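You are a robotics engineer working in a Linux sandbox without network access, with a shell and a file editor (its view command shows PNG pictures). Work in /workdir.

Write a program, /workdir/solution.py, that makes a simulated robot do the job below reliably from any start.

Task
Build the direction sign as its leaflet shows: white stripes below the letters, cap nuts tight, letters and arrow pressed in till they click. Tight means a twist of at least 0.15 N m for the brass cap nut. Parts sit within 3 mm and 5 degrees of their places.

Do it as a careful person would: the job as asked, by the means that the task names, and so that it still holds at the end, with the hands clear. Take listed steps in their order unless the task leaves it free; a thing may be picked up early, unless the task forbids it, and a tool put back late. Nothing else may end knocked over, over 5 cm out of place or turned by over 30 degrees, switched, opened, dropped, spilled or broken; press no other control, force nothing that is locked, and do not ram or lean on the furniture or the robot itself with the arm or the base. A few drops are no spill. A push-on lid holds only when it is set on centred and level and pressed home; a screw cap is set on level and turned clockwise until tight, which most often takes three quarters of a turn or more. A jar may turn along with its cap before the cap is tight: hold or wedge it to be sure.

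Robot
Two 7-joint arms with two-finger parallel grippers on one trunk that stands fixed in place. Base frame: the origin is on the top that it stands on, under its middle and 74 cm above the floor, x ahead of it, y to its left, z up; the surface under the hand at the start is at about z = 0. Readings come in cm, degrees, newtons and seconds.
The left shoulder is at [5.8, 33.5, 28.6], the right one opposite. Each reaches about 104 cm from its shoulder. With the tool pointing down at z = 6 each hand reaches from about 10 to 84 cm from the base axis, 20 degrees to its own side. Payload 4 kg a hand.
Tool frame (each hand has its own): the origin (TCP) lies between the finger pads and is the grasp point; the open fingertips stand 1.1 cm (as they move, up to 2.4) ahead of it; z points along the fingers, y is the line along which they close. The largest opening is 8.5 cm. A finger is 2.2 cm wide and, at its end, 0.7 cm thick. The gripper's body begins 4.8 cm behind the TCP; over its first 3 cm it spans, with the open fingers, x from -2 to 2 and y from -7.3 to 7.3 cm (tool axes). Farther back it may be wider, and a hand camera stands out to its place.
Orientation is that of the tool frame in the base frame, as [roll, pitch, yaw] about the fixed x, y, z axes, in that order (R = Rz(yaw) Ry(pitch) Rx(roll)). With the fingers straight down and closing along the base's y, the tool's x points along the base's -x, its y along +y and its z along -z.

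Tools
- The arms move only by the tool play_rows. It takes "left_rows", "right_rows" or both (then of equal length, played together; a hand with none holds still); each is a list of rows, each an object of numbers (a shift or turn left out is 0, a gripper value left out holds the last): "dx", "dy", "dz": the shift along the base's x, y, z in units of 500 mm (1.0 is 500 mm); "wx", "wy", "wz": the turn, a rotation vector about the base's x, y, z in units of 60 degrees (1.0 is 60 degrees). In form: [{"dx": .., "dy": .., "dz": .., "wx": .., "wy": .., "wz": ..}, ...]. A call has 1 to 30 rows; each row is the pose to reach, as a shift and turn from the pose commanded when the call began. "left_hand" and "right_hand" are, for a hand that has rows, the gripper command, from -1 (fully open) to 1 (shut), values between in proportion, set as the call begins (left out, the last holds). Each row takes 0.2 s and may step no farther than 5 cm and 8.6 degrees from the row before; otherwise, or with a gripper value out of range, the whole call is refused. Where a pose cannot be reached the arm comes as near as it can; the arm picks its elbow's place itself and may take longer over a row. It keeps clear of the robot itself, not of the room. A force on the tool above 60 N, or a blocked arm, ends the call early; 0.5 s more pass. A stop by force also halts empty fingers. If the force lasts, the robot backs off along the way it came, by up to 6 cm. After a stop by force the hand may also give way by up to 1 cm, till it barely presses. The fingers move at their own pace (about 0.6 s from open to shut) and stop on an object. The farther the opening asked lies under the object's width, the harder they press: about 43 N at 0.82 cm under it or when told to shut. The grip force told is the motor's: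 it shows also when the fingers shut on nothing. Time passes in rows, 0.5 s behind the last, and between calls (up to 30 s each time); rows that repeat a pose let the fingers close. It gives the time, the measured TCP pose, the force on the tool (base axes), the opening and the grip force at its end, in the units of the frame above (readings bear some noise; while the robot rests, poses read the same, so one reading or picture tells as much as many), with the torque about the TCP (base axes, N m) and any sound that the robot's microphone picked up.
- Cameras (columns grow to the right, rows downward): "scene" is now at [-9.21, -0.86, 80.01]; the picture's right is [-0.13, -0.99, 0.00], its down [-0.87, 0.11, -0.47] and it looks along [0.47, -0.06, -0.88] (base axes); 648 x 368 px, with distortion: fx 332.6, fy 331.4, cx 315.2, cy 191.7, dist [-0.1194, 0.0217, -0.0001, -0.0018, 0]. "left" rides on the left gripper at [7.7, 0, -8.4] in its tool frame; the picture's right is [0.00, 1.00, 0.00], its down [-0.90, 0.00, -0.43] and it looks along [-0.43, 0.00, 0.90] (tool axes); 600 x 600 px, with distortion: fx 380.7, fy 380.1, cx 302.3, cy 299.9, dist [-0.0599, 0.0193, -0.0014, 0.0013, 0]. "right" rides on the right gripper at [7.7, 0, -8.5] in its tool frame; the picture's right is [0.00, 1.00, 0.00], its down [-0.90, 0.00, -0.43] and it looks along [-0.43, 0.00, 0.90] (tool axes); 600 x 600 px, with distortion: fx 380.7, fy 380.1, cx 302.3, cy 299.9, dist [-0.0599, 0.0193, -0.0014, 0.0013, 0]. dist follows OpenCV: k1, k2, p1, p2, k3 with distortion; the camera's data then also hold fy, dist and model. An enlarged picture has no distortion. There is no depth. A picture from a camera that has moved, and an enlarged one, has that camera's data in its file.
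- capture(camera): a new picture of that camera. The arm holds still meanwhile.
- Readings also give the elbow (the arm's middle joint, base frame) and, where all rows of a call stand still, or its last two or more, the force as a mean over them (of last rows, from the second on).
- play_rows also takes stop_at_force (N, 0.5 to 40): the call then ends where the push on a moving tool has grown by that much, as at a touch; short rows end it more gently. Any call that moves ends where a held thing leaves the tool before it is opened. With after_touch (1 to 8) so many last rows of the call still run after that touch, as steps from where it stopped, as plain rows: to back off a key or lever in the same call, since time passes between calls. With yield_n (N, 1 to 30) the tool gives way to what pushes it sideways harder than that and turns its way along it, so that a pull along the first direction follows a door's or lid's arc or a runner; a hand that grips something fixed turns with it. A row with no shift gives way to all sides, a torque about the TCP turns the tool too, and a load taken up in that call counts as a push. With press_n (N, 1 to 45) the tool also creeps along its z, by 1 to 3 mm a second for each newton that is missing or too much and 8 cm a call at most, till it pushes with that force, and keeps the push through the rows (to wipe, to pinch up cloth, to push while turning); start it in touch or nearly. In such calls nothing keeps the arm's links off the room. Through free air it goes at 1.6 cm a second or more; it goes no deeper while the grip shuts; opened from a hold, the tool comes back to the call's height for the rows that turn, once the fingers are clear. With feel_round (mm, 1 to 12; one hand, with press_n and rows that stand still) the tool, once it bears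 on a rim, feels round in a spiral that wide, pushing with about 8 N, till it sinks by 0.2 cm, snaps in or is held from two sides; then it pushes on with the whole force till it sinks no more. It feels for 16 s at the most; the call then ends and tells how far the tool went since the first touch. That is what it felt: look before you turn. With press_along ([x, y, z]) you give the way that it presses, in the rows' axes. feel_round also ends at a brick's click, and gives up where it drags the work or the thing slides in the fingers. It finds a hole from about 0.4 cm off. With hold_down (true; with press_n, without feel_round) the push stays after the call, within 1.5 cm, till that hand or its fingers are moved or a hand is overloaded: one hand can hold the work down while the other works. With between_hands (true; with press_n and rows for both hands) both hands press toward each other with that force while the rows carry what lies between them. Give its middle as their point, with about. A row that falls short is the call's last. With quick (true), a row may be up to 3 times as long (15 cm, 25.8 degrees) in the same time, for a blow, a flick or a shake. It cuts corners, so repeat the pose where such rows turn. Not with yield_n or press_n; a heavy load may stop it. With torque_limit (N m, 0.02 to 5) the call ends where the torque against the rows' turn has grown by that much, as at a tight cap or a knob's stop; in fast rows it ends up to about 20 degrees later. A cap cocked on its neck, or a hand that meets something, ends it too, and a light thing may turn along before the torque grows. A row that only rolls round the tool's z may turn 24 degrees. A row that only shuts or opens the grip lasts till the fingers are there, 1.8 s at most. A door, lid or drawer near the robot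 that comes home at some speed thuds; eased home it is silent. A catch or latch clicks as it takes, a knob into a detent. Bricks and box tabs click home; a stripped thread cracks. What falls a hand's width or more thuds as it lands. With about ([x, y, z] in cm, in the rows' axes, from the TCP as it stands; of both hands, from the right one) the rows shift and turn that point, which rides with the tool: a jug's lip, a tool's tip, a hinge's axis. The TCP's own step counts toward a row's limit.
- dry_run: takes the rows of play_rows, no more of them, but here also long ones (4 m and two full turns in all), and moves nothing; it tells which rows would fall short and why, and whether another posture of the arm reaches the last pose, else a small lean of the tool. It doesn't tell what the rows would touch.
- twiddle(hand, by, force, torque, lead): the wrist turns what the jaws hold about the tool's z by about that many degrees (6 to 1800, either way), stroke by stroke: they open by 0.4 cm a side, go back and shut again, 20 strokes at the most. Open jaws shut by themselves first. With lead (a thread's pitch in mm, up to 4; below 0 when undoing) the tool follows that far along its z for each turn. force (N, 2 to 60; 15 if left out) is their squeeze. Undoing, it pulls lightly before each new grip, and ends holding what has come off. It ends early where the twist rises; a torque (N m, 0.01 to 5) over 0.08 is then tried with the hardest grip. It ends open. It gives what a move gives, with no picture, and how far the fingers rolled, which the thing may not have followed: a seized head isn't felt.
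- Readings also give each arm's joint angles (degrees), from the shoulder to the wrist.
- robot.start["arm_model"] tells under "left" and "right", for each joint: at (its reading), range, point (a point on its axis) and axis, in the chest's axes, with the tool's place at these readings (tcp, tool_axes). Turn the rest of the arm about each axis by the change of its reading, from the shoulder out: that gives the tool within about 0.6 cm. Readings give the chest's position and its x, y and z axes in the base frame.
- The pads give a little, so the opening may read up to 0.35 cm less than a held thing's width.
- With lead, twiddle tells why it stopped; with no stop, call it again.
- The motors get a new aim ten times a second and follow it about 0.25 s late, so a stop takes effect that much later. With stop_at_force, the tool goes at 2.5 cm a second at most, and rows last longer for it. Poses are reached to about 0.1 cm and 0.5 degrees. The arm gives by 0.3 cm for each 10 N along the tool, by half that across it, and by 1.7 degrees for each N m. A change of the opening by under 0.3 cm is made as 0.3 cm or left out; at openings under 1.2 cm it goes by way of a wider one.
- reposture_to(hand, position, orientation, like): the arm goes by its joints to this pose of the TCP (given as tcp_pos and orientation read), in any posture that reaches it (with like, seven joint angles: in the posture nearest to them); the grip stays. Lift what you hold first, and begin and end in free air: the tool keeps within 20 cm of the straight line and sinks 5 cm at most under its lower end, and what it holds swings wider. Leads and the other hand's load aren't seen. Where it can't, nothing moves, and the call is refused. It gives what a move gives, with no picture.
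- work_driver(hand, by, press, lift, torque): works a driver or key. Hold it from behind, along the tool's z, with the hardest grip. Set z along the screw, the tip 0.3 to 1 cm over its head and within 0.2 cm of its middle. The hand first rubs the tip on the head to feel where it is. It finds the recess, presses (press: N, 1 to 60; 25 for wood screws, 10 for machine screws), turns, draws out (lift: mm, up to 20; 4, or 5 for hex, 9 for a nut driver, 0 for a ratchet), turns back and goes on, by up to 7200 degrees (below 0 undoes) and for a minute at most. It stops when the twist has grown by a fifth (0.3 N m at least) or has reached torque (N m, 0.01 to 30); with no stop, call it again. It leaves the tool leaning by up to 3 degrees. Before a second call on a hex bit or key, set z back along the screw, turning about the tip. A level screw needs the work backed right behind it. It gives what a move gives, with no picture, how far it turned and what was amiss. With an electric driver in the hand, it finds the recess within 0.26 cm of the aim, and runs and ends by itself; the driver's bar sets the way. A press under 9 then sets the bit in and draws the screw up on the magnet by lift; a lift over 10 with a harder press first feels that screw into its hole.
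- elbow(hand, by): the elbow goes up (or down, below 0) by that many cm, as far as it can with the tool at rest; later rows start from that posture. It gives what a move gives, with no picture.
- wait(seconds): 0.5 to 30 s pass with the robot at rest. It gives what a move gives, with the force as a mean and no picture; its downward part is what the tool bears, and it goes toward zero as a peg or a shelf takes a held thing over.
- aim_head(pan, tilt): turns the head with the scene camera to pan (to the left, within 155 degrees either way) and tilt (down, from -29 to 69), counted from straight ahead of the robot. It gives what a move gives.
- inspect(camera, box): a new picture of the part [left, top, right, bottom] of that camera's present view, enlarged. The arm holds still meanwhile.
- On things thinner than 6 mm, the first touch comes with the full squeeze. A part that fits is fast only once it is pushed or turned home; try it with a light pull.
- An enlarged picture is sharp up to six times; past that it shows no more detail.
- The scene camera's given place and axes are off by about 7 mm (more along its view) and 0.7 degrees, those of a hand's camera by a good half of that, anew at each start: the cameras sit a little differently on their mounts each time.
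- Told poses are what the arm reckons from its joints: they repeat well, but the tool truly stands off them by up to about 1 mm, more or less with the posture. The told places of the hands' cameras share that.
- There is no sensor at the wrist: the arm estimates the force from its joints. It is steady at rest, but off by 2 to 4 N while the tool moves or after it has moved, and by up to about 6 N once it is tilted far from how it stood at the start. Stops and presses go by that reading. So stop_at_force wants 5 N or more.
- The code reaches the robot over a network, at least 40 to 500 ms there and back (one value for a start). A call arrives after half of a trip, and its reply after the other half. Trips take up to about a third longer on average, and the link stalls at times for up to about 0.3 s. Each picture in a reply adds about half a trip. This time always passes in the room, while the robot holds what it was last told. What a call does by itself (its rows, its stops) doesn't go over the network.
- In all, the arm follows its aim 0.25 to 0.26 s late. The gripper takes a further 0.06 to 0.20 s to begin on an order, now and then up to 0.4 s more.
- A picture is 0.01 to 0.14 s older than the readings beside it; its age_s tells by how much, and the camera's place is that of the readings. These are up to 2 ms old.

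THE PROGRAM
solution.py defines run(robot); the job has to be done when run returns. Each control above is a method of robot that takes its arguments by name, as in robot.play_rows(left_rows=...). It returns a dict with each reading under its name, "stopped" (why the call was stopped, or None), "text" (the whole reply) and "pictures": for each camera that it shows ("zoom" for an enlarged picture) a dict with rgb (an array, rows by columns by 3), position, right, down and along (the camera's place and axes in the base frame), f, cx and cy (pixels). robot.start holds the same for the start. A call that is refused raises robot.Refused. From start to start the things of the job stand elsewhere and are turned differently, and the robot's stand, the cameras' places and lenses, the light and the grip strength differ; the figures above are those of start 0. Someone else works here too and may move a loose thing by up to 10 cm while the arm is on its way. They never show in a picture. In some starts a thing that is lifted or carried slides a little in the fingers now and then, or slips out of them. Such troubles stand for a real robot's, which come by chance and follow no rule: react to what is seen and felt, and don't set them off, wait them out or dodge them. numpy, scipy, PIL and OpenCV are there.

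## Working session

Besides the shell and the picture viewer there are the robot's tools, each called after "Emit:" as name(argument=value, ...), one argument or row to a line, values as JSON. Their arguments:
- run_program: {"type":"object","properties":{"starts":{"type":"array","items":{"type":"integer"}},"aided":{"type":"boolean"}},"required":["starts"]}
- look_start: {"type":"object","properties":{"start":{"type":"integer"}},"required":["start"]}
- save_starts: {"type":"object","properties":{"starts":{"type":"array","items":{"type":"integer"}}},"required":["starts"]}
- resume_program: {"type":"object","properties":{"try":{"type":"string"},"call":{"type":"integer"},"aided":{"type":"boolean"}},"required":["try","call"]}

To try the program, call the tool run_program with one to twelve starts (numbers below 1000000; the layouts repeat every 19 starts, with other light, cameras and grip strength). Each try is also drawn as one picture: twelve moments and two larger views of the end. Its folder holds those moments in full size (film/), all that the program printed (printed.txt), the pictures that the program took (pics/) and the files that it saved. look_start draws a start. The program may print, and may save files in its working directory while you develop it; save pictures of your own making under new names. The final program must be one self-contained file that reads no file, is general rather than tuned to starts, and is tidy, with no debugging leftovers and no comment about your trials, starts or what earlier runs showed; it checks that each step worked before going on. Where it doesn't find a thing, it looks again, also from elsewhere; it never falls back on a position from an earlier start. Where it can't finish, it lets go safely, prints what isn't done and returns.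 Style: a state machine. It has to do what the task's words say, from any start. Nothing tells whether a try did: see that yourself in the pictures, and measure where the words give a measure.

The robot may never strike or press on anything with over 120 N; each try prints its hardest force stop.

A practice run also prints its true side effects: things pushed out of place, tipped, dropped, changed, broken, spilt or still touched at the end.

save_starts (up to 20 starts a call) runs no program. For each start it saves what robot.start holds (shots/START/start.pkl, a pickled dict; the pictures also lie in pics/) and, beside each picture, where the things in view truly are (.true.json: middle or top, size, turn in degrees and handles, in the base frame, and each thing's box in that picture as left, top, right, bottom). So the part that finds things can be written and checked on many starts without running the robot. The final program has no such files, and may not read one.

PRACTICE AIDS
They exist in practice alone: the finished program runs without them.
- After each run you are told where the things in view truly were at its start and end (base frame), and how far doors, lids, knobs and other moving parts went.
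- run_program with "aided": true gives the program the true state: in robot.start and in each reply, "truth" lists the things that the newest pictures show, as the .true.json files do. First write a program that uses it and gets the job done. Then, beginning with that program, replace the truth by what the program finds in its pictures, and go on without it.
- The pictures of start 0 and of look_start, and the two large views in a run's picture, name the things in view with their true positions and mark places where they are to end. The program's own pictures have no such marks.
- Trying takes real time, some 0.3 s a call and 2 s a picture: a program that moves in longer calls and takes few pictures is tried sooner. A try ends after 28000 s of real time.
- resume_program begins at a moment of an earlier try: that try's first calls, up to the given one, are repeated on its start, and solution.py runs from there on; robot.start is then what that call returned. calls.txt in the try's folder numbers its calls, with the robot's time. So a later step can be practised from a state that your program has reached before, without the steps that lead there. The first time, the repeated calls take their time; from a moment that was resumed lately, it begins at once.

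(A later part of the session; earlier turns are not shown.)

```bash
cd /workdir && cat src/75_watching.py src/64_fallen.py
```

```text
# ---------------------------------------------------------------- looking at the work

IN_SEAT = (0.06, 0.06, 0.005, 0.02, 0.02, 0.2)         # the play of a part in its seat
PIN_CONTRAST = 0.02


def lies_on_face(kind, frame, picture):
    """Whether a picture shows pins on the upper side of a flat letter at a pose; None if it cannot tell."""
    if kind not in LETTERS or kind == "I" or abs(frame[2, 2]) < 0.7:
        return None
    frame = frame if frame[2, 2] < 0 else turned_over(kind, frame)
    disc = np.concatenate([circle(radius, corners=16) for radius in (0.08, 0.16, 0.24, 0.32)])
    plane, contrasts = np.c_[disc, np.ones(len(disc))], []
    for pin in LETTERS[kind][2]:
        points = apply(frame, np.c_[disc + pin, np.zeros(len(disc))])
        if picture.shows(points).all():
            blur = max(0.5, 0.03 * picture.scale(points[0]))
            light = np.log(picture.sample(picture.project(points)[None], blur)[0].mean(axis=1) + 8)
            contrasts.append(np.std(light - plane @ np.linalg.lstsq(plane, light, rcond=None)[0]))
    return min(contrasts) > PIN_CONTRAST if contrasts else None


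class Watcher:
    """Finds single parts and the sign exactly, with the hand cameras."""

    def __init__(self, eyes):
        self.eyes, self.body, self.bench = eyes, eyes.body, eyes.bench

    def view_from_above(self, point, away, hand, yaw):
        """Brings a camera over a point, that of the given hand if it can; returns the hand."""
        for hand in (hand, HANDS[hand == "left"]):
            if self.eyes.hand_view(hand, point, away, yaw + np.array([0, 30, -30, 60, -60, 90, -90, 135, -135, 180]), (20, 5, 35, -15)):
                return hand
        raise NoWay("no camera gets a view of the place")

    def hunt(self, kind, hand):
        """The loose parts of a kind. If none is known, looks where no picture has shown the table, then over the
        whole table from the head, and at last everywhere from close by; each time also at what was not made out."""
        eyes, tried = self.eyes, []
        for effort in range(3):
            if effort == 1:
                eyes.survey()
            eyes.unseen |= effort == 2
            eyes.search(kind)
            for place in eyes.riddles_round(self.bench.plate.middle, kind):
                if not self.bench.of_kind(kind) and all(np.linalg.norm(place - other) > 5 for other in tried):
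                    tried.append(place)
                    with contextlib.suppress(NoWay):
                        self.find_again(Part(kind, pose(place), 0.0), hand, 0, looks=1)
            if self.bench.of_kind(kind):
                break
        return self.bench.of_kind(kind)

    def find_again(self, part, hand, yaw, looks=2):
        """Looks at a loose part and its neighbours anew; returns the part, or None, and the picture."""
        self.bench.loose = [other for other in self.bench.loose if other is not part]
        slat, studied = part.kind in ROW_ACROSS, []
        for away, radius, round_by in (((42, 32, 0), (46, 32, 60)) if slat else ((24, 9, 0), (36, 17, 45)))[:looks]:
            hand = self.view_from_above(part.middle, away, hand, yaw + round_by)
            picture = self.body.view_of(hand, part.middle, radius)
            if slat:
                self.eyes.set_slats(picture, part.middle[:2] - radius, part.middle[:2] + radius)
            else:
                self.eyes.update(picture, part.middle, radius, expected=part)
            again = self.bench.nearest(part, radius)
            if not slat and (again is None or again.worth < SURE or part.failures):
                for place in ([again.middle] if again else []) + self.eyes.riddles_round(part.middle, part.kind, radius):
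                    if all(np.linalg.norm((place - other)[:2]) > 6 for other in studied):
                        studied.append(place)
                        self.study(part.kind, place, hand, picture)
                        again = self.bench.nearest(part, radius + STUDY_RADIUS)
                        if again and again.worth > SURE:
                            break
            if again:
                again.failures = part.failures
                if self.bench.seat_of(again) is not None and lies_on_face(part.kind, again.frame, picture):
                    again.frame = turned_over(part.kind, again.frame)
                return again, picture
        return None, None

    def study(self, kind, place, hand, picture):
        """Looks at a place from several sides, for a part that the picture from above may not have made out."""
        body, bench, pictures = self.body, self.bench, [picture]
        point, along = np.r_[place[:2], 2.5], heading(bench.plate.frame)
        yaws = along + 90 * round((yaw_of(body.tool(hand)) - along) / 90) + np.array([0, 25, -25])
        for quarter, tilt in itertools.product((0, 90), (45, -19)):
            if any(self.eyes.hand_view(hand, point, 26, yaws + quarter + half, (lean, 0.6 * lean + 5)) for half, lean in ((0, tilt), (180, 26 - tilt))):
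                pictures.append(body.view_of(hand, point, STUDY_RADIUS + 3))
        near = [part for part in bench.loose if part.kind in KIT and np.linalg.norm(part.middle - point) < STUDY_RADIUS]
        hunches = [part for part in near if part.kind == kind and (part.worth < SURE or np.linalg.norm(part.middle - place) < 1)]
        bench.loose = [part for part in bench.loose if part not in hunches and (part not in near or part.worth > SURE)]
        found = Study(kind, pictures, bench, body.room, point).part([part.frame for part in hunches])
        if found:
            bench.loose += [found] + [part for part in near if part not in bench.loose + hunches and np.linalg.norm(part.middle - found.middle) > 4]
        else:
            self.eyes.refuted += [part for part in hunches if part.worth < SURE and len(pictures) > 2]
            bench.loose += [part for part in near if part not in bench.loose + self.eyes.refuted]

    def refine(self, hand, part, frame, earlier):
        """The pose of a loose part from an earlier picture and a new one, or None if it has moved."""
        shape, cover = part.shape, self.bench.things(part)
        pictures = [earlier, self.body.view_of(hand, part.middle, shape.radius + 1.2)]
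        freedom = (0.5, 0.5, 0.2, 1, 1, 0.1) if part.kind in ROUND else (0.5, 0.5, 0.1, 0.3, 0.3, 2)
        stable = []
        if part.kind in LETTERS:
            freedom, stable = (0.5, 0.5, 0.3, 8, 8, 8), stable_near(part.kind, frame)
        if part.kind in ROW_ACROSS:
            stable = [shift(*frame[:2, 3], level) @ spin(z=heading(frame)) for level in (0, REST_TOP) if abs(frame[2, 3] - level) < 0.6]
        over = [place for way in look_alikes(part.kind, frame) for place in resting_places(part, way, earlier.eye, self.bench)]
        stable, over = ([fit_lying(shape, guess, pictures, COARSE_TO_FINE, cover, 0.3)[0] for guess in ways] for ways in (stable, over))
        ways = stable + over + [fit(shape, guess, pictures, freedom, COARSE_TO_FINE[1:], cover)[0] for guess in [frame] + stable]
        merits = np.array([merit(shape, way, pictures, cover) for way in ways])
        merits[:len(stable)] += 0.08 * np.abs(merits[:len(stable)])
        merits[len(stable):len(stable + over)] -= 10
        on_face = lies_on_face(part.kind, ways[merits.argmax()], pictures[1])
        if on_face is not None:
            merits -= [1000 * ((way[2, 2] < 0) != on_face) for way in ways]
        found = ways[merits.argmax()]
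        shares = [support(shape, found, [picture], cover, reach) for picture, reach in zip(pictures, (0.1, 0.03))]
        if shares[1] < 0.6:
            closer, share = fit_lying(shape, found, pictures[1:], COARSE_TO_FINE[1:], cover)
            if share > 0.7 and distance(closer, found) < 0.5:
                found, shares = closer, [share]
        DEBUG("refined", part.kind, apply(found, shape.middle), twist_between(frame, found).round(2), np.round(shares, 2), merits.round(), len(stable), len(over), "tilt", round(angle_between(found[:3, 2], UP)))
        DEBUG_PIC("refine", pictures[1], [(shape, found)], cover)
        return found if min(shares) > 0.45 else None

    def in_hand(self, hand, part, held, picture):
        """How a part lies in the fingers, in the tool frame, or None. It may have slid or swung between them."""
        tool, shape = self.body.tool(hand), part.shape
        pinched = np.abs(held[1, :3]) > 0.7
        freedom = np.r_[np.where(pinched, 0.05, 0.5), np.where(pinched, 6, 0.5)]
        found, share = fit(shape, tool @ held, [picture], freedom, COARSE_TO_FINE[2:])
        if share < 0.8 or distance(found, tool @ held) > 0.05:
            best = merit(shape, found, [picture])
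            best += 0.08 * abs(best)
            pivot = shift(z=finger_reach(self.body.opening(hand)) - 0.5)
            for x, z, angle in itertools.product((0, -0.45, 0.45), (0, 0.35, 0.7, -0.35), (0, -12, 12)):
                guess = tool @ shift(x, 0, z) @ pivot @ spin(y=angle) @ inverse(pivot) @ held
                other = fit(shape, guess, [picture], freedom, COARSE_TO_FINE[1:])
                worth = merit(shape, other[0], [picture])
                if worth > best:
                    (found, share), best = other, worth
        DEBUG("in hand", part.kind, twist_between(tool @ held, found).round(3), round(share, 2), "opening", self.body.opening(hand))
        DEBUG_PIC("hand", picture, [(shape, found)])
        return inverse(tool) @ found if share > 0.5 else None

    def locate_sign(self, pictures, reaches=COARSE_TO_FINE):
        """Fits the plate with what is built on it to the pictures; tells whether they bear that out."""
        bench, sign = self.bench, self.bench.whole_sign()
        cover = [(part.shape, part.frame) for part in bench.fixtures + bench.loose]
        guess = shift(*bench.plate.frame[:2, 3]) @ spin(z=heading(bench.plate.frame))
        frame, share = fit(sign, guess, pictures, LEVEL, reaches, cover)
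        firm = firm_support(sign, frame, pictures, cover)
        DEBUG("plate", frame[:3, 3], round(heading(frame), 2), twist_between(bench.plate.frame, frame).round(3), round(share, 2), round(firm, 2))
        DEBUG_PIC("plate", pictures[-1], [(sign, frame)], cover)
        if firm > 0.35:
            bench.plate.frame = frame
        return firm > 0.35

    def find_sign(self, hand):
        """Finds the sign from above; if it has been moved, from the head first. Returns the hand that looked."""
        for _ in range(2):
            hand = self.view_from_above(self.bench.plate.middle, 34, hand, yaw_of(self.body.tool(hand)))
            picture = self.body.picture(hand)
            if self.locate_sign([picture], (0.8, 0.6, 0.4) + COARSE_TO_FINE):
                return hand, picture
            self.eyes.find_plate()
        raise Trouble("the sign does not look as it should")

    def locate_seat(self, kind, seat, pictures):
        """The pose of a seat, from the stud or the slat that forms it."""
        goal = self.bench.plate.frame @ seat
        if kind in ROW_ACROSS:
            return goal
        name, base = ("stud", shift(*seat[:2, 3])) if kind in ROUND else (LETTERS[kind][0], seats(LETTERS[kind][0])[0])
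        cover = [(part.shape, part.frame) for part in self.bench.fitted() if part.kind != name]
        guess = self.bench.plate.frame @ base
        found, share = fit(SHAPES[name], guess, pictures, IN_SEAT, COARSE_TO_FINE[3:], cover)
        DEBUG("seat", name, twist_between(guess, found).round(3), round(share, 2))
        DEBUG_PIC("seat", pictures[-1], [(SHAPES[name], found)], cover)
        return found @ inverse(guess) @ goal

    def seated(self, hand, kind, seat):
        """How high a part stands above its seat, or None if the hand camera does not show it in place."""
        bench, shape = self.bench, SHAPES[kind]
        frame = bench.plate.frame @ seat
        picture = self.body.view_of(hand, apply(frame, shape.middle), shape.radius + 3)
        sign, cover = bench.whole_sign(), [(shape, frame), (shape, frame @ shift(z=0.5))]
        plate, share = fit(sign, bench.plate.frame, [picture], (0.2, 0.2, 0.005, 0.01, 0.01, 0.2), cover=cover)
        if share > 0.35:
            bench.plate.frame = plate
        frame = bench.plate.frame @ seat
        tilt, cover = 3 if kind in LETTERS else 0.3, [(sign, bench.plate.frame)]
        fits = [fit(shape, frame @ shift(z=height), [picture], (0.03, 0.03, 0.5, tilt, tilt, 0.5), COARSE_TO_FINE[1:], cover)
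                for height in (0, 0.3, 0.6)]
        found, share = max(fits, key=lambda way: merit(shape, way[0], [picture], cover))
        off = inverse(frame) @ found
        DEBUG("seated", kind, twist_between(frame, found).round(3), round(share, 2), bench.plate.frame[:3, 3], round(heading(bench.plate.frame), 2))
        DEBUG_PIC("seated", picture, [(shape, found), (sign, bench.plate.frame)], cover)
        return off[2, 3] if share > 0.5 and in_place(kind, off) and not lies_on_face(kind, found, picture) else None

    def shows_built(self, picture, part):
        """Whether a picture of the whole sign bears out a part that has been built in."""
        frame = self.bench.plate.frame @ part.frame
        cover = [(other.shape, other.frame) for other in self.bench.fitted() if distance(other.frame, frame) > 0.1]
        found, share = fit(part.shape, frame, [picture], (0.05, 0.05, 0.02, 0.3, 0.3, 0.5), COARSE_TO_FINE[2:], cover)
        DEBUG("review", part.kind, twist_between(frame, found).round(2), round(share, 2))
        return share > 0.5 and distance(found, frame) < 0.25

# ---------------------------------------------------------------- finding a part that has fallen any way up

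STUDY_RADIUS = 10.0


def lattice(*axes):
    return np.stack(np.meshgrid(*axes), axis=-1).reshape(-1, len(axes))


def attitudes(kind):
    """Poses, with the middle in the origin, that are spread over all the ways in which a part can lie."""
    heights, angles = np.linspace(-0.995, 0.995, 130), np.arange(130) * math.pi * (3 - math.sqrt(5))
    if kind in ROUND:
        heights, angles = np.cos(np.linspace(0, math.pi, 13)), np.zeros(13)
    downs = np.c_[np.sqrt(1 - heights ** 2)[:, None] * np.c_[np.cos(angles), np.sin(angles)], heights]
    rests = [pose((0, 0, 0), resting(SHAPES[kind], down)[:3, :3]) @ pose(-SHAPES[kind].middle) for down in downs]
    return [spin(z=yaw) @ rest for rest in rests for yaw in range(0, 360, 18)]


class Study:
    """Looks for a part of one kind, round a point, in pictures from several sides."""

    def __init__(self, kind, pictures, bench, room, point):
        self.kind, self.shape, self.pictures, self.bench = kind, SHAPES[kind], pictures, bench
        spotters = [Spotter(picture, bench, room, point[:2] - STUDY_RADIUS - 8, point[:2] + STUDY_RADIUS + 8) for picture in pictures]
        self.spotters = [spotter for spotter in spotters if spotter.open.any()] or spotters
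        self.votes = [((2 * spotter.evidence[colour_of(kind)] - 1) * spotter.plan.visible).astype(np.float32)
                      for spotter in self.spotters]
        self.points = lattice(*[np.arange(-STUDY_RADIUS, STUDY_RADIUS, 0.35)] * 2, np.arange(0.3, 8, 0.35)) + point * (1, 1, 0)

    def lumps(self):
        """Middles of the places that most pictures show in the part's colour, the largest first."""
        votes = np.mean([map_coordinates(votes, spotter.plan.pixels(self.points).T[::-1], order=1)
                         for votes, spotter in zip(self.votes, self.spotters)], axis=0)
        points = self.points[votes > 0.35]
        points = points[self.bench.gap(points) > 0] if len(points) else points
        for _ in range(4):
            if len(points) < 15:
                return
            tree = cKDTree(points)
            near = np.linalg.norm(points - points[tree.query_ball_point(points, 1.2, return_length=True).argmax()], axis=1) < self.shape.radius + 1
            DEBUG("  lump", points[near].mean(axis=0).round(1), near.sum(), level=2)
            yield points[near].mean(axis=0)
            points = points[~near]

    def guesses(self, middle, count=14):
        """The poses near a point whose outlines match the pictures best."""
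        places = middle + lattice(*[np.arange(-1.6, 1.7, 0.2)] * 2, np.arange(-2.4, 1.9, 0.3))
        places = places[self.bench.gap(places) > 0]
        views, found = [], []
        for votes, spotter in zip(self.votes, self.spotters):
            centre = np.round(spotter.plan.pixels(middle)).astype(int)
            window = cv2.getRectSubPix(votes, (121, 121), tuple(map(float, centre)))
            views.append((spotter, window, np.round(spotter.plan.pixels(places) - spotter.plan.pixels(middle)).astype(int) - centre + 60))
        for attitude in attitudes(self.kind):
            scores = np.zeros(len(places))
            for spotter, window, moved in views:
                mask, corner = spotter.outline(self.shape, pose(middle) @ attitude)
                matches = cv2.matchTemplate(window, mask.astype(np.float32), cv2.TM_CCORR)
                scores += matches[tuple(np.clip(moved + corner, 0, np.array(matches.shape[::-1]) - 1).T[::-1])]
            found.append((scores.max(), pose(places[scores.argmax()]) @ attitude))
        chosen = []
        for _, frame in sorted(found, key=lambda guess: -guess[0]):
            if self.sunk(frame) < 1 and not any(np.linalg.norm(twist_between(other, same)[3:]) < 25
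                                                for other in chosen for same in equivalents(self.kind, frame)):
                chosen.append(frame)
                if len(chosen) == count:
                    break
        return chosen

    def sunk(self, frame):
        """How deep the part would be in other things, apart from its pins."""
        return max(0.0, -self.bench.gap(apply(frame, self.shape.prisms[0].edges[:, :3])).min())

    def fitted(self, guess):
        """The merit, the pose and the edges' support of a fit."""
        cover = self.bench.things()
        frame, share = fit(self.shape, guess, self.pictures, (1, 1, 1, 30, 30, 30), (0.4, 0.3) + COARSE_TO_FINE[:-1], cover)
        DEBUG("   study", apply(frame, self.shape.middle).round(1), round(heading(frame)), round(angle_between(frame[:3, 2], UP)), round(share, 2), round(merit(self.shape, frame, self.pictures, cover)), round(self.sunk(frame), 2), level=3)
        return merit(self.shape, frame, self.pictures, cover) - 1000 * max(self.sunk(frame) - 0.3, 0), frame, share

    def part(self, hunches):
        """The part as it lies, or None. The hunches are poses that it may have."""
        fits = [self.fitted(frame) for frame in hunches]
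        for middle in itertools.chain(self.lumps(), [None]):
            fits += [self.fitted(guess) for guess in self.guesses(middle)] if middle is not None else []
            if not fits:
                continue
            _, frame, _ = max(fits, key=lambda way: way[0])
            fits += [self.fitted(turned_over(self.kind, frame, angle)) for angle in turns_alike(self.kind)]
            _, frame, share = max(fits, key=lambda way: way[0])
            DEBUG("studied", self.kind, middle if middle is None else middle.round(1), apply(frame, self.shape.middle).round(2), round(heading(frame)), round(angle_between(frame[:3, 2], UP)), round(share, 2), sorted(round(way[0]) for way in fits)[::-1][:6])
            if share > SURE:
                DEBUG; [DEBUG_PIC(f"study{k}", picture, [(self.shape, frame)], self.bench.things()) for k, picture in enumerate(self.pictures)]
                return Part(self.kind, frame, share)
        return None
```

```bash
cd /workdir && sed -n 1,300p src/80_job.py
```

```text
# ---------------------------------------------------------------- the job

ROLL_STEP, PRESS_FORCE, PLATE_PULL = 22.5, 45, 4.7
NUT_GRIP = 0.3 + finger_reach(NUT_WIDTH)       # the TCP's height over a nut's seat while it is turned
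MOST_TROUBLES, SPARE_TRIES = 30, 8


def load_spheres(shape, held):
    """Spheres round a held part, in the tool frame."""
    if shape.radius < 4:
        return np.array([(*apply(held, shape.middle), shape.radius)])
    return np.array([(*apply(held, (x, y, 0.3)), 2.0) for x in np.linspace(-12.6, 12.6, 10) for y in (-1.5, 1.5)])


class Job:
    """A state machine: each state is a method that returns the next one, or raises Trouble."""

    def __init__(self, robot):
        self.body, self.bench = Body(robot), Bench()
        self.eyes = Eyes(self.body, self.bench)
        self.watcher = Watcher(self.eyes)
        self.hand = HANDS[0]
        self.turn = None            # the kind of part that is to be built in next
        self.ready = False
        self.troubles, self.last_trouble, self.surveyed_at = 0, None, 0
        self.tries = dict.fromkeys(ORDER, 0)
        self.faults, self.reviewed = [], set()
        self.begin(None)

    def begin(self, part):
        """Forgets all about the last part."""
        self.part = part
        self.transfer = self.first_view = self.axis = None
        self.seat = None            # where the part is going, relative to the plate
        self.held = None            # its pose in the tool frame while the fingers have it
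        self.placed = False         # it has been let go at its seat
        self.fast = False           # it has been turned tight or pressed home
        self.misses = self.efforts = self.to_turn = self.body.clicks = 0

    def run(self, state):
        while state:
            DEBUG_STEP(self, state)
            try:
                state = state()
            except Exception as trouble:
                DEBUG; isinstance(trouble, Trouble) or DEBUG("CRASH", __import__("traceback").format_exc())
                DEBUG("TROUBLE", trouble, self.body.tool(self.hand)[:3, 3].round(1), self.body.opening(self.hand))
                self.last_trouble = str(trouble)
                self.troubles += 1
                if self.troubles > MOST_TROUBLES + 4:
                    break
                state = self.recover
        self.report()

    def report(self):
        faults = self.faults + [f"{len(self.bench.free_seats(kind))} {kind} not built in" for kind in self.bench.to_do()]
        print(f"Not done: {'; '.join(faults)}. The last trouble: {self.last_trouble}." if faults else "The sign is built.")
        DEBUG; print("troubles", self.troubles)

    def tool_for(self, height):
        """The tool pose at which the held part is so far above its goal."""
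        return shift(z=height) @ self.transfer.goal @ inverse(self.held)

    def height(self):
        return (self.body.tool(self.hand) - self.tool_for(0))[2, 3]

    def planner(self, part=None):
        return Planner(self.body, self.bench, part or self.part, self.eyes.grid[self.eyes.unseen])

    def plan(self):
        """Works out how to take the part, or first one that is in its way; returns the state to go on with."""
        kind, plate = self.part.kind, self.bench.plate.frame
        goals = [plate @ seat for seat in self.bench.free_seats(kind) if kind == self.turn]
        self.transfer, final = self.planner().plan(goals, kind == "nut", 0.57 * (kind == "I"))
        if self.transfer is None:
            neighbours = self.bench.neighbours(self.part)
            if any(part.worth < SURE for part in neighbours):
                self.bench.loose = [part for part in self.bench.loose if part not in neighbours or part.worth >= SURE]
                return self.plan()
            for part in neighbours if goals else ():
                if self.planner(part).plan([])[0]:
                    self.part = part
                    return self.plan()
            return self.sweep
        self.hand = self.transfer.hand
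        self.seat = min(self.bench.free_seats(kind), key=lambda seat: distance(plate @ seat, self.transfer.goal)) if final else None
        DEBUG("plan", kind, self.part.middle.round(1), self.hand, "final" if final else "by way of", self.transfer.goal[:3, 3].round(1), round(angle_between(self.transfer.goal[:3, 2], UP)), "cost", round(self.transfer.cost, 1), "grasp", self.transfer.grasp.width, self.transfer.grasp.angle, round(self.transfer.grasp.offset, 2), self.transfer.grasp.depth, round(self.transfer.grasp.quality, 2))
        return self.take

    # ---- finding and taking a part

    def set_up(self):
        self.eyes.set_up()
        self.ready = True
        return self.make_room

    def nut_postures(self, seat):
        """The ways in which a hand can stand round a nut in a seat and turn it, with their costs."""
        ways = []
        for hand, yaw in itertools.product(HANDS, range(0, 360, 30)):
            tool = pointing_down(seat[:3, 3] + NUT_GRIP * UP, yaw)
            rolled = [tool @ spin(z=angle) for angle in range(0, FIRST_STROKE + 1, 27)]
            _, cost = self.body.reach(hand, [shift(z=HOVER) @ tool] + rolled, opening=NUT_WIDTH + FINGER_PLAY)
            ways += [(cost, hand, tool)] * math.isfinite(cost)
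        return ways

    def make_room(self):
        """If the plate lies too close to the robot for all nuts to be turned, pulls it off a little by a stud."""
        body, plate = self.body, self.bench.plate

        def room(frame):
            return min(3, *(sum(way[0] < 3 for way in self.nut_postures(frame @ seat)) for seat in seats("nut")))

        before, options = room(plate.frame), []
        for stud in STUDS if before < 3 else ():
            moved = plate.frame @ shift(*PLATE_PULL * unit(stud))
            pushed = [part for part in self.bench.fixtures + self.bench.loose
                      if plate.shape.gap(apply(inverse(moved) @ part.frame, part.shape.edges[:, :3])).min() < 0.3]
            gain = room(moved) - before - sum(0.6 if part in self.bench.loose else 3 for part in pushed)
            for hand, yaw in itertools.product(HANDS, range(0, 360, 45)) if gain > 0 else ():
                tool = pointing_down(apply(plate.frame, (*stud, STUD_TOP - 1.5 + finger_reach(0))), yaw)
                poses = [shift(z=HOVER) @ tool, tool, moved @ inverse(plate.frame) @ tool]
                options.append((body.reach(hand, poses, opening=3)[1] - 5 * gain, hand, poses))
        cost, hand, poses = min(options, key=lambda option: option[0], default=(math.inf, None, None))
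        DEBUG("room", before, cost, hand, poses and (poses[2] - poses[1])[:3, 3])
        if math.isfinite(cost):
            self.hand = hand
            body.travel(hand, poses[0], poses[1:], 3)
            if body.line(hand, poses[1], step=0.5, stop_at_force=10) or abs(body.grip(hand, 0, 1) - 0.5) > 0.3:
                raise Trouble("the fingers missed the plate's stud")
            for _ in range(2):
                body.line(hand, shift(*(poses[2] - body.tool(hand))[:2, 3]) @ body.aims[hand], step=0.4, stop_at_force=30)
            body.grip(hand, 3)
            self.let_go()
            self.eyes.survey()
        return self.choose

    def choose(self):
        """Picks the next part in the leaflet's order. A letter that cannot be done is left out."""
        self.begin(None)
        if self.troubles > MOST_TROUBLES:
            return self.finish
        tired = [kind for kind in self.bench.to_do() if self.tries[kind] > SPARE_TRIES + 2 * KIT.get(kind, 1)]
        kind = next((kind for kind in self.bench.to_do() if not (kind in LETTERS and kind in tired)), None)
        if kind is None or kind in tired:
            return self.review
        self.turn = kind
        self.tries[kind] += 1
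        if self.troubles >= self.surveyed_at + 3:
            self.surveyed_at = self.troubles
            self.eyes.survey()
        parts = self.watcher.hunt(kind, self.hand)
        if not parts:
            self.tries[kind] += SPARE_TRIES
            raise Trouble(f"no {kind} was found")
        here = self.body.tool(self.hand)[:3, 3]
        self.begin(min(parts, key=lambda part: (part.failures, part.worth < SURE, np.linalg.norm(part.middle - here))))
        with contextlib.suppress(Trouble):
            self.plan()
        return self.look

    def look(self):
        """Finds the part anew from above and plans its way from where it really lies."""
        yaw = yaw_of(self.transfer.start @ self.transfer.grasp.tool if self.transfer else self.body.tool(self.hand))
        self.part, self.first_view = self.watcher.find_again(self.part, self.hand, yaw)
        if self.part is None:
            return self.choose
        self.seat = self.bench.seat_of(self.part)
        if self.seat is not None:
            self.bench.loose.remove(self.part)
            self.placed = True
            return self.check
        return self.plan()

    def sweep(self):
        """Pushes a part that cannot be taken as it lies to where there is more room."""
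        body, (self.hand, path) = self.body, self.planner().sweep()
        DEBUG("sweep", self.part.middle.round(1), self.hand, path[1][:3, 3].round(1), path[-1][:3, 3].round(1), path[1][:3, 2].round(2))
        body.travel(self.hand, path[0], path[1:], 0)
        if body.line(self.hand, path[1], step=0.5, stop_at_force=12):
            raise Trouble("the fingers touched something")
        body.line(self.hand, path[-1], step=0.5, stop_at_force=15)
        self.part.frame = pose((body.tool(self.hand) - path[1])[:3, 3]) @ self.part.frame
        body.move(self.hand, pose(0.1 * (path[1] - path[-1])[:3, 3] + 0.4 * UP) @ body.tool(self.hand))
        self.let_go()
        return self.choose

    def take(self):
        body, hand, part, grasp = self.body, self.hand, self.part, self.transfer.grasp
        tool = self.transfer.start @ grasp.tool
        body.travel(hand, tool @ shift(z=-HOVER), [tool], grasp.width + FINGER_PLAY)
        frame = self.watcher.refine(hand, part, self.transfer.start, self.first_view)
        if frame is None:
            raise Trouble(f"the {part.kind} is not where it was")
        change = twist_between(self.transfer.start, frame)
        part.frame = self.transfer.start = frame
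        depth = grasp.pinch.depths(frame, grasp.angle, lambda points: self.bench.gap(points, part))[grasp.offset]
        if np.linalg.norm(change[:3]) > 0.6 or np.linalg.norm(change[3:]) > 5 or depth < grasp.depth - 0.16:
            self.misses += 1
            if self.misses > 3:
                raise Trouble(f"the pictures do not agree on how the {part.kind} lies")
            return self.plan()
        self.misses = 0
        grasp = self.transfer.grasp = Grasp(grasp.pinch, grasp.angle, grasp.offset, min(depth, grasp.depth), grasp.flipped)
        tool = frame @ grasp.tool
        body.move(hand, tool @ shift(z=-HOVER), tool @ shift(z=-2.2), step=2)
        if body.line(hand, tool, step=0.5, stop_at_force=10):
            raise Trouble("the fingers touched something")
        body.grip(hand, 0, 1)
        DEBUG("gripped", body.opening(hand), body.reading[hand + "_finger_force"], body.force(hand), twist_between(tool, body.tool(hand)).round(3))
        if not self.holding():
            raise Trouble(f"the fingers missed the {part.kind}")
        step = self.planner().way_out()
        self.bench.loose.remove(part)
        self.hold(inverse(grasp.tool))
        if step is not None and step.any():
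            body.line(hand, pose(step + 0.2 * unit(step) + 0.1 * UP) @ tool, step=0.3, stop_at_force=12)
        body.rise(hand)
        return self.put_down if self.seat is None else self.aim

    def hold(self, held):
        self.held = held
        self.body.arms[self.hand].load = np.zeros((0, 4)) if held is None else load_spheres(self.part.shape, held)

    def holding(self):
        return abs(self.body.opening(self.hand) - self.transfer.grasp.width + 0.1) < 0.4

    def keep_hold(self):
        if not self.holding():
            raise Trouble(f"the {self.part.kind} has left the fingers")

    def check_held(self):
        """Finds how the part lies in the fingers; returns the picture."""
        body, hand, part = self.body, self.hand, self.part
        picture = body.view_of(hand, apply(body.tool(hand) @ self.held, part.shape.middle), part.shape.radius + 1.5)
        held = self.watcher.in_hand(hand, part, self.held, picture) if self.holding() else None
        if held is None:
            raise Trouble(f"the {part.kind} is not in the fingers as it should be")
        self.hold(held)
        return self.with_load(picture)

    def with_load(self, picture):
        picture.cover.append((self.part.shape, self.body.tool(self.hand) @ self.held))
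        return picture

    def let_go(self):
        """Opens the fingers if they grip something, and backs off along them."""
        body, hand = self.body, self.hand
        if body.reading[hand + "_finger_force"] > 8 and body.opening(hand) > 0.1:
            body.grip(hand, body.opening(hand) + FINGER_PLAY, 2)
        self.hold(None)
        body.line(hand, body.tool(hand) @ shift(z=-HOVER), step=1.5)

    def set_down(self, tool):
        """Lowers the part to a tool pose, or till it touches, and leaves it there."""
        self.body.line(self.hand, tool, step=0.3, stop_at_force=8)
        self.part.frame = self.body.tool(self.hand) @ self.held
        self.bench.loose.append(self.part)
        self.let_go()
        return self.choose

    def put_down(self):
        """Puts the part on the table, from where it can be taken in a better way."""
        self.body.travel(self.hand, self.tool_for(3), [self.tool_for(0)])
        with contextlib.suppress(Trouble):
            self.check_held()
        self.keep_hold()
        self.body.move(self.hand, self.tool_for(2))
        return self.set_down(self.tool_for(0))

    # ---- building it in

    def stations(self):
        """Poses near the goal from which the camera sees the sign past the held part: for a slat, one for each end."""
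        body, hand, plate = self.body, self.hand, self.bench.plate.frame
        over = self.tool_for(entry_depth(self.part.kind))
        if self.part.kind not in ROW_ACROSS:
            return [shift(z=8 if body.reach(hand, [shift(z=8) @ over, over])[0] is not None else 3) @ over]
        sign, options = self.bench.whole_sign(), []
        for x, y in itertools.product((-14, -8, 0, 8, 14), (-10, 10)):
            tool = shift(z=10) @ over @ shift(x, y)
            posture, _ = body.reach(hand, [tool, over], TRAVEL_FLOOR)
            if posture is not None:
                view = body.foreseen(hand, tool, posture)
                points = sign.edges_seen_from(apply(inverse(plate), view.eye))[0]
                points = points[view.shows(apply(plate, points), [(self.part.shape, tool @ self.held)], 0.3)]
                options.append(([np.sum(np.linalg.norm(points - apply(self.seat, (along, 0, 0)), axis=1) < 4) * view.scale(
                    apply(plate @ self.seat, (along, 0, 0))) for along in (-STUD_ALONG, STUD_ALONG)], tool))
        return [max(options, key=lambda option: option[0][end], default=(0, shift(z=3) @ over))[1] for end in (0, 1)]

    def aim(self):
        """Finds the held part and its seat in the same pictures."""
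        body, hand, kind = self.body, self.hand, self.part.kind
        pictures = []
        for station in self.stations():
            body.travel(hand, station, [self.tool_for(entry_depth(kind) + 2), self.tool_for(0)])
            self.check_held()
            pictures.append(self.with_load(body.picture(hand)))
        if not self.watcher.locate_sign(pictures, (0.6, 0.4) + COARSE_TO_FINE):
```

```bash
cd /workdir && sed -n 300,560p src/80_job.py
```

```text
        if not self.watcher.locate_sign(pictures, (0.6, 0.4) + COARSE_TO_FINE):
            return self.follow_sign
        self.set_goal(self.bench.plate.frame @ self.seat)
        body.move(hand, self.tool_for(entry_depth(kind) + 2))
        body.rest(hand)
        close = self.check_held()
        pictures.append(self.with_load(body.picture(hand)))
        if not self.watcher.locate_sign(pictures, COARSE_TO_FINE[2:]):
            return self.follow_sign
        self.set_goal(self.watcher.locate_seat(kind, self.seat, [pictures[-1], close]))
        return self.insert

    def set_goal(self, seat):
        """Of the ways in which the part fits its seat, it keeps the one that was planned."""
        self.transfer.goal = min(equivalents(self.part.kind, seat), key=lambda frame: np.linalg.norm(twist_between(frame, self.transfer.goal)[3:]))

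    def follow_sign(self):
        """The sign is not where it was: finds it again from the head."""
        self.misses += 1
        self.eyes.find_plate()
        if self.misses > 2:
            raise Trouble("the sign does not look as it should")
        self.set_goal(self.bench.plate.frame @ self.seat)
        return self.aim

    def insert(self):
        body, hand, kind = self.body, self.hand, self.part.kind
        above = self.tool_for(entry_depth(kind) + 0.4)
        body.move(hand, above, step=1)
        body.trim(hand, above)
        DEBUG("over the seat", twist_between(above, body.tool(hand)).round(3), body.force(hand))
        body.line(hand, self.tool_for(release_height(kind)), step=0.2, stop_at_force=10)
        DEBUG("inserted", kind, "height", round(self.height(), 3), body.force(hand), twist_between(self.tool_for(self.height()), body.tool(hand)).round(3))
        if not self.gone_in() and kind != "nut":
            self.feel()
        if self.gone_in():
            return self.start_thread if kind == "nut" else self.release
        self.misses += 1
        if self.misses > 3:
            raise Trouble(f"the {kind} does not go in")
        return self.aim

    def gone_in(self):
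        kind = self.part.kind
        self.keep_hold()
        return self.height() < (entry_depth(kind) + 0.15 if kind == "nut" else 1.5 if kind == "barrel" else release_height(kind) + 0.25)

    def feel(self):
        """Feels round for the holes with a light push, and goes on into them."""
        body, hand, kind = self.body, self.hand, self.part.kind
        body.play(hand, [body.aims[hand]] * 2, press_n=9, feel_round=3, press_along=[0, 0, -1])
        DEBUG("felt", round(self.height(), 3), body.force(hand), twist_between(self.tool_for(self.height()), body.tool(hand)).round(3))
        if release_height(kind) + 0.1 < self.height() < entry_depth(kind) - 0.2:
            body.line(hand, shift(z=release_height(kind) - self.height()) @ body.tool(hand), step=0.2, stop_at_force=10)

    def release(self):
        self.placed = True
        self.let_go()
        return self.check

    def check(self):
        """Looks whether the part is in its seat, and has it made fast if it still has to be."""
        kind, seat = self.part.kind, self.bench.plate.frame @ self.seat
        near = distance(self.body.tool(self.hand), seat) < 12
        height = self.watcher.seated(self.hand, kind, self.seat) if near else None
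        if height is None:
            self.hand, _ = self.watcher.find_sign(self.hand)
            seat = self.bench.plate.frame @ self.seat
            self.hand = self.watcher.view_from_above(seat[:3, 3], 20, self.hand, yaw_of(self.body.tool(self.hand)))
            height = self.watcher.seated(self.hand, kind, self.seat)
        if height is None:
            self.part.frame, self.placed = seat, False
            self.watcher.find_again(self.part, self.hand, yaw_of(self.body.tool(self.hand)))
            raise Trouble(f"the {kind} is not in its seat")
        if kind in LETTERS:
            self.fast = self.efforts > 0 and height < 0.1 and self.body.clicks > 0
        if (kind in LETTERS or kind == "nut") and not self.fast:
            self.efforts += 1
            if self.efforts <= 3:
                return self.press if kind in LETTERS else self.return_to_nut
            if not (kind in LETTERS and self.body.clicks):
                self.faults.append(f"the {kind} is in place but not fast")
        self.bench.built.append(Part(kind, self.seat))
        return self.choose

    # ---- nuts

    def start_thread(self):
        """Turns the nut on its stud with a light push, until it can be let go."""
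        body, hand = self.body, self.hand
        tool = body.tool(hand)
        about = pose(apply(tool, self.held[:3, 3]))
        self.placed = True
        self.hold(None)
        if body.line(hand, *(shift(z=-0.15) @ about @ spin(z=-angle) @ inverse(about) @ tool for angle in np.linspace(0, FIRST_STROKE, 18))):
            raise Trouble("the hand was stopped at the nut")
        self.axis, self.to_turn = about[:3, 3], 360 * NUT_TURNS - FIRST_STROKE
        return self.tighten

    def return_to_nut(self):
        """Brings a hand back round a nut that is on its stud."""
        body, ways = self.body, self.nut_postures(self.bench.plate.frame @ self.seat)
        if not ways:
            raise Trouble("no hand gets round the nut")
        _, self.hand, tool = min(ways, key=lambda way: way[0] + 4 * (self.efforts % 2 == (way[1] != self.hand)))
        body.travel(self.hand, shift(z=HOVER) @ tool, [tool], NUT_WIDTH + FINGER_PLAY)
        height = self.watcher.seated(self.hand, "nut", self.seat)
        self.axis = apply(self.bench.plate.frame, self.seat[:3, 3])
        if height is None or body.line(self.hand, self.at_nut(yaw_of(tool)), step=0.5, stop_at_force=10):
            raise Trouble("the fingers do not get round the nut")
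        self.to_turn = 360 * max(height / NUT_PITCH, 1)
        return self.tighten

    def at_nut(self, yaw):
        """The tool pose for turning the nut."""
        return pointing_down((*self.axis[:2], (self.bench.plate.frame @ self.seat)[2, 3] + NUT_GRIP), yaw)

    def roll_room(self, tool, way):
        """The angles through which the hand can roll from a pose where it stands, one for each row."""
        arm = self.body.arms[self.hand]
        posture, angles = self.body.posture(self.hand), []
        least = min(4, arm.limit_room(posture) - 0.5)
        closest = min(0.3, self.body.clearance(self.hand, posture, None, False)[0] - 0.1)
        for angle in way * ROLL_STEP * np.arange(1, 12):
            wrist = max(abs(posture[6]), 130)
            (posture,), (reached,) = arm.settle(posture, tool @ spin(z=angle))
            if (not reached or arm.limit_room(posture) < least or abs(posture[6]) > wrist
                    or self.body.clearance(self.hand, posture, None, False)[0] < closest):
                break
            angles.append(angle)
        return angles

    def roll(self, way, most=360):
        """Rolls the hand about the nut's axis, clockwise with the thread's lead or back; returns by how much."""
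        body, hand = self.body, self.hand
        tool = self.at_nut(yaw_of(body.aims[hand]))
        angles = self.roll_room(tool, way)[:math.ceil(most / ROLL_STEP)]
        rolled = [tool @ spin(z=angle) @ shift(z=max(angle, 0) / 360 * NUT_PITCH) for angle in angles]
        if body.play(hand, subdivide(body.aims[hand], [tool]) + rolled):
            raise Trouble("the hand was stopped at the nut")
        DEBUG("roll", way * len(angles) * ROLL_STEP, body.posture(hand).round(), (body.tool(hand) - tool)[:3, 3].round(2), body.force(hand), body.reading[hand + "_ft_torque"][2], level=2)
        return len(angles) * ROLL_STEP

    def tighten(self):
        """Turns the nut with the hardest grip until a further full turn no longer lowers it."""
        body, hand = self.body, self.hand
        wanted, before = self.to_turn, math.inf
        body.grip(hand, NUT_WIDTH + FINGER_PLAY, 1)
        self.roll(-1)
        for _ in range(6):
            while wanted > 0:
                if abs(body.grip(hand, 0, 1) - NUT_WIDTH) > 0.4:
                    raise Trouble("the nut is not between the fingers")
                turned = self.roll(1, max(wanted, 2 * ROLL_STEP))
                if turned < 2 * ROLL_STEP:
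                    raise Trouble("there is no room to turn the nut")
                wanted -= turned
                body.grip(hand, NUT_WIDTH + FINGER_PLAY, 1)
                self.roll(-1)
            height = self.watcher.seated(hand, "nut", self.seat)
            if height is None:
                raise Trouble("the nut is not on its stud")
            if before - height < NUT_PITCH / 2 and height < 0.25:
                self.fast = True
                return self.release
            wanted, before = 360, height
        raise Trouble("the nut does not come tight")

    # ---- letters

    def press(self):
        """Presses a letter home with the shut fingertips, between its pins."""
        body, pins = self.body, np.array(LETTERS[self.part.kind][2])
        frame = self.bench.plate.frame @ self.seat
        top = apply(frame, (*pins.mean(axis=0), LETTER_THICKNESS)) + finger_reach(0) * UP
        line = heading(frame) + math.degrees(math.atan2(*(pins[1] - pins[0])[::-1]))
        solid = self.part.shape.prisms[0].across(pins.mean(axis=0)) < 0.1       # else the fingertips have to span the hollow
        yaws = [yaw_of(body.tool(self.hand))] * bool(solid) + [line, line + 180]
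        options = []
        for hand, yaw in itertools.product(HANDS, yaws):
            tool = pointing_down(top, yaw)
            _, cost = body.reach(hand, [shift(z=2) @ tool, shift(z=-2) @ tool], opening=0)
            away = np.linalg.norm(twist_between(body.tool(hand), tool)[3:]) / 60 + 3 * (hand != self.hand)
            options.append((cost + away, hand, tool))
        _, hand, tool = min(options, key=lambda option: option[0])
        self.hand = hand
        body.travel(hand, shift(z=2) @ tool, [tool], 0)
        body.trim(hand, shift(z=2) @ tool, 0.1)
        body.line(hand, tool, step=0.3, stop_at_force=8)
        DEBUG("touch", (body.tool(hand) - tool)[:3, 3].round(3), body.force(hand))
        if (body.tool(hand) - tool)[2, 3] > 0.6:
            raise Trouble("something lies over the letter")
        body.play(hand, [body.aims[hand]] * 12, press_n=PRESS_FORCE)
        if not body.clicks and self.efforts > 1:
            body.line(hand, shift(z=-0.22) @ body.aims[hand], step=0.05)
        DEBUG("pressed", (body.tool(hand) - tool)[:3, 3].round(3), body.force(hand), body.clicks)
        body.move(hand, shift(z=1) @ tool, step=1)
        body.move(hand, shift(z=HOVER - 1) @ tool, opening=5)
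        return self.check

    # ---- when a step has not worked, and the end

    def recover(self):
        """Gets the hand clear, and goes on from what is known."""
        body, hand, part = self.body, self.hand, self.part
        if self.held is not None:
            body.grip(hand, 0, 2)
            if self.holding():
                return self.put_back
            self.hold(None)
            part.frame = shift(*body.tool(hand)[:2, 3])
            self.placed = self.seat is not None and distance(part.frame, self.bench.plate.frame @ self.seat) < 6
            body.rise(hand)
            if not self.placed:
                self.watcher.find_again(part, hand, yaw_of(body.tool(hand)))
        elif body.raised(hand, body.tool(hand))[2, 3] > body.tool(hand)[2, 3] + 0.1:
            self.let_go()
        if self.troubles > MOST_TROUBLES:
            return self.finish
        if part is not None:
            part.failures += 1
        return self.check if self.placed else self.choose if self.ready else self.set_up

    def put_back(self):
        """Returns the part to where it was taken from; if that has failed, sets it down on the spot."""
        self.efforts += 1
        self.part.failures += 1
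        if self.efforts > 2:
            return self.set_down(shift(z=-apply(self.body.tool(self.hand) @ self.held, self.part.shape.corners)[:, 2].min()) @ self.body.tool(self.hand))
        tool = self.transfer.start @ self.transfer.grasp.tool
        self.body.travel(self.hand, self.body.raised(self.hand, tool), [tool])
        return self.set_down(tool)

    def review(self):
        """Looks over the whole sign; a nut or letter that does not show in its place is checked from close by."""
        if self.bench.built:
            self.hand, picture = self.watcher.find_sign(self.hand)
            for part in self.bench.built:
                key = part.frame.tobytes()
                if part.kind in (*LETTERS, "nut") and key not in self.reviewed and not self.watcher.shows_built(picture, part):
                    self.reviewed.add(key)
                    self.bench.built.remove(part)
                    self.begin(part)
                    self.seat, self.placed, self.fast, self.efforts, self.body.clicks = part.frame, True, True, 1, 1
                    return self.check
        return self.finish

    def finish(self):
        for hand in HANDS:
            self.body.park(hand)
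        return None


def run(robot):
    DEBUG; robot = DebugRobot(robot)
    DEBUG; return DEBUG_RUN(robot, None if DEBUG_RESUME else Job(robot))
    job = Job(robot)
    job.run(job.set_up)
```

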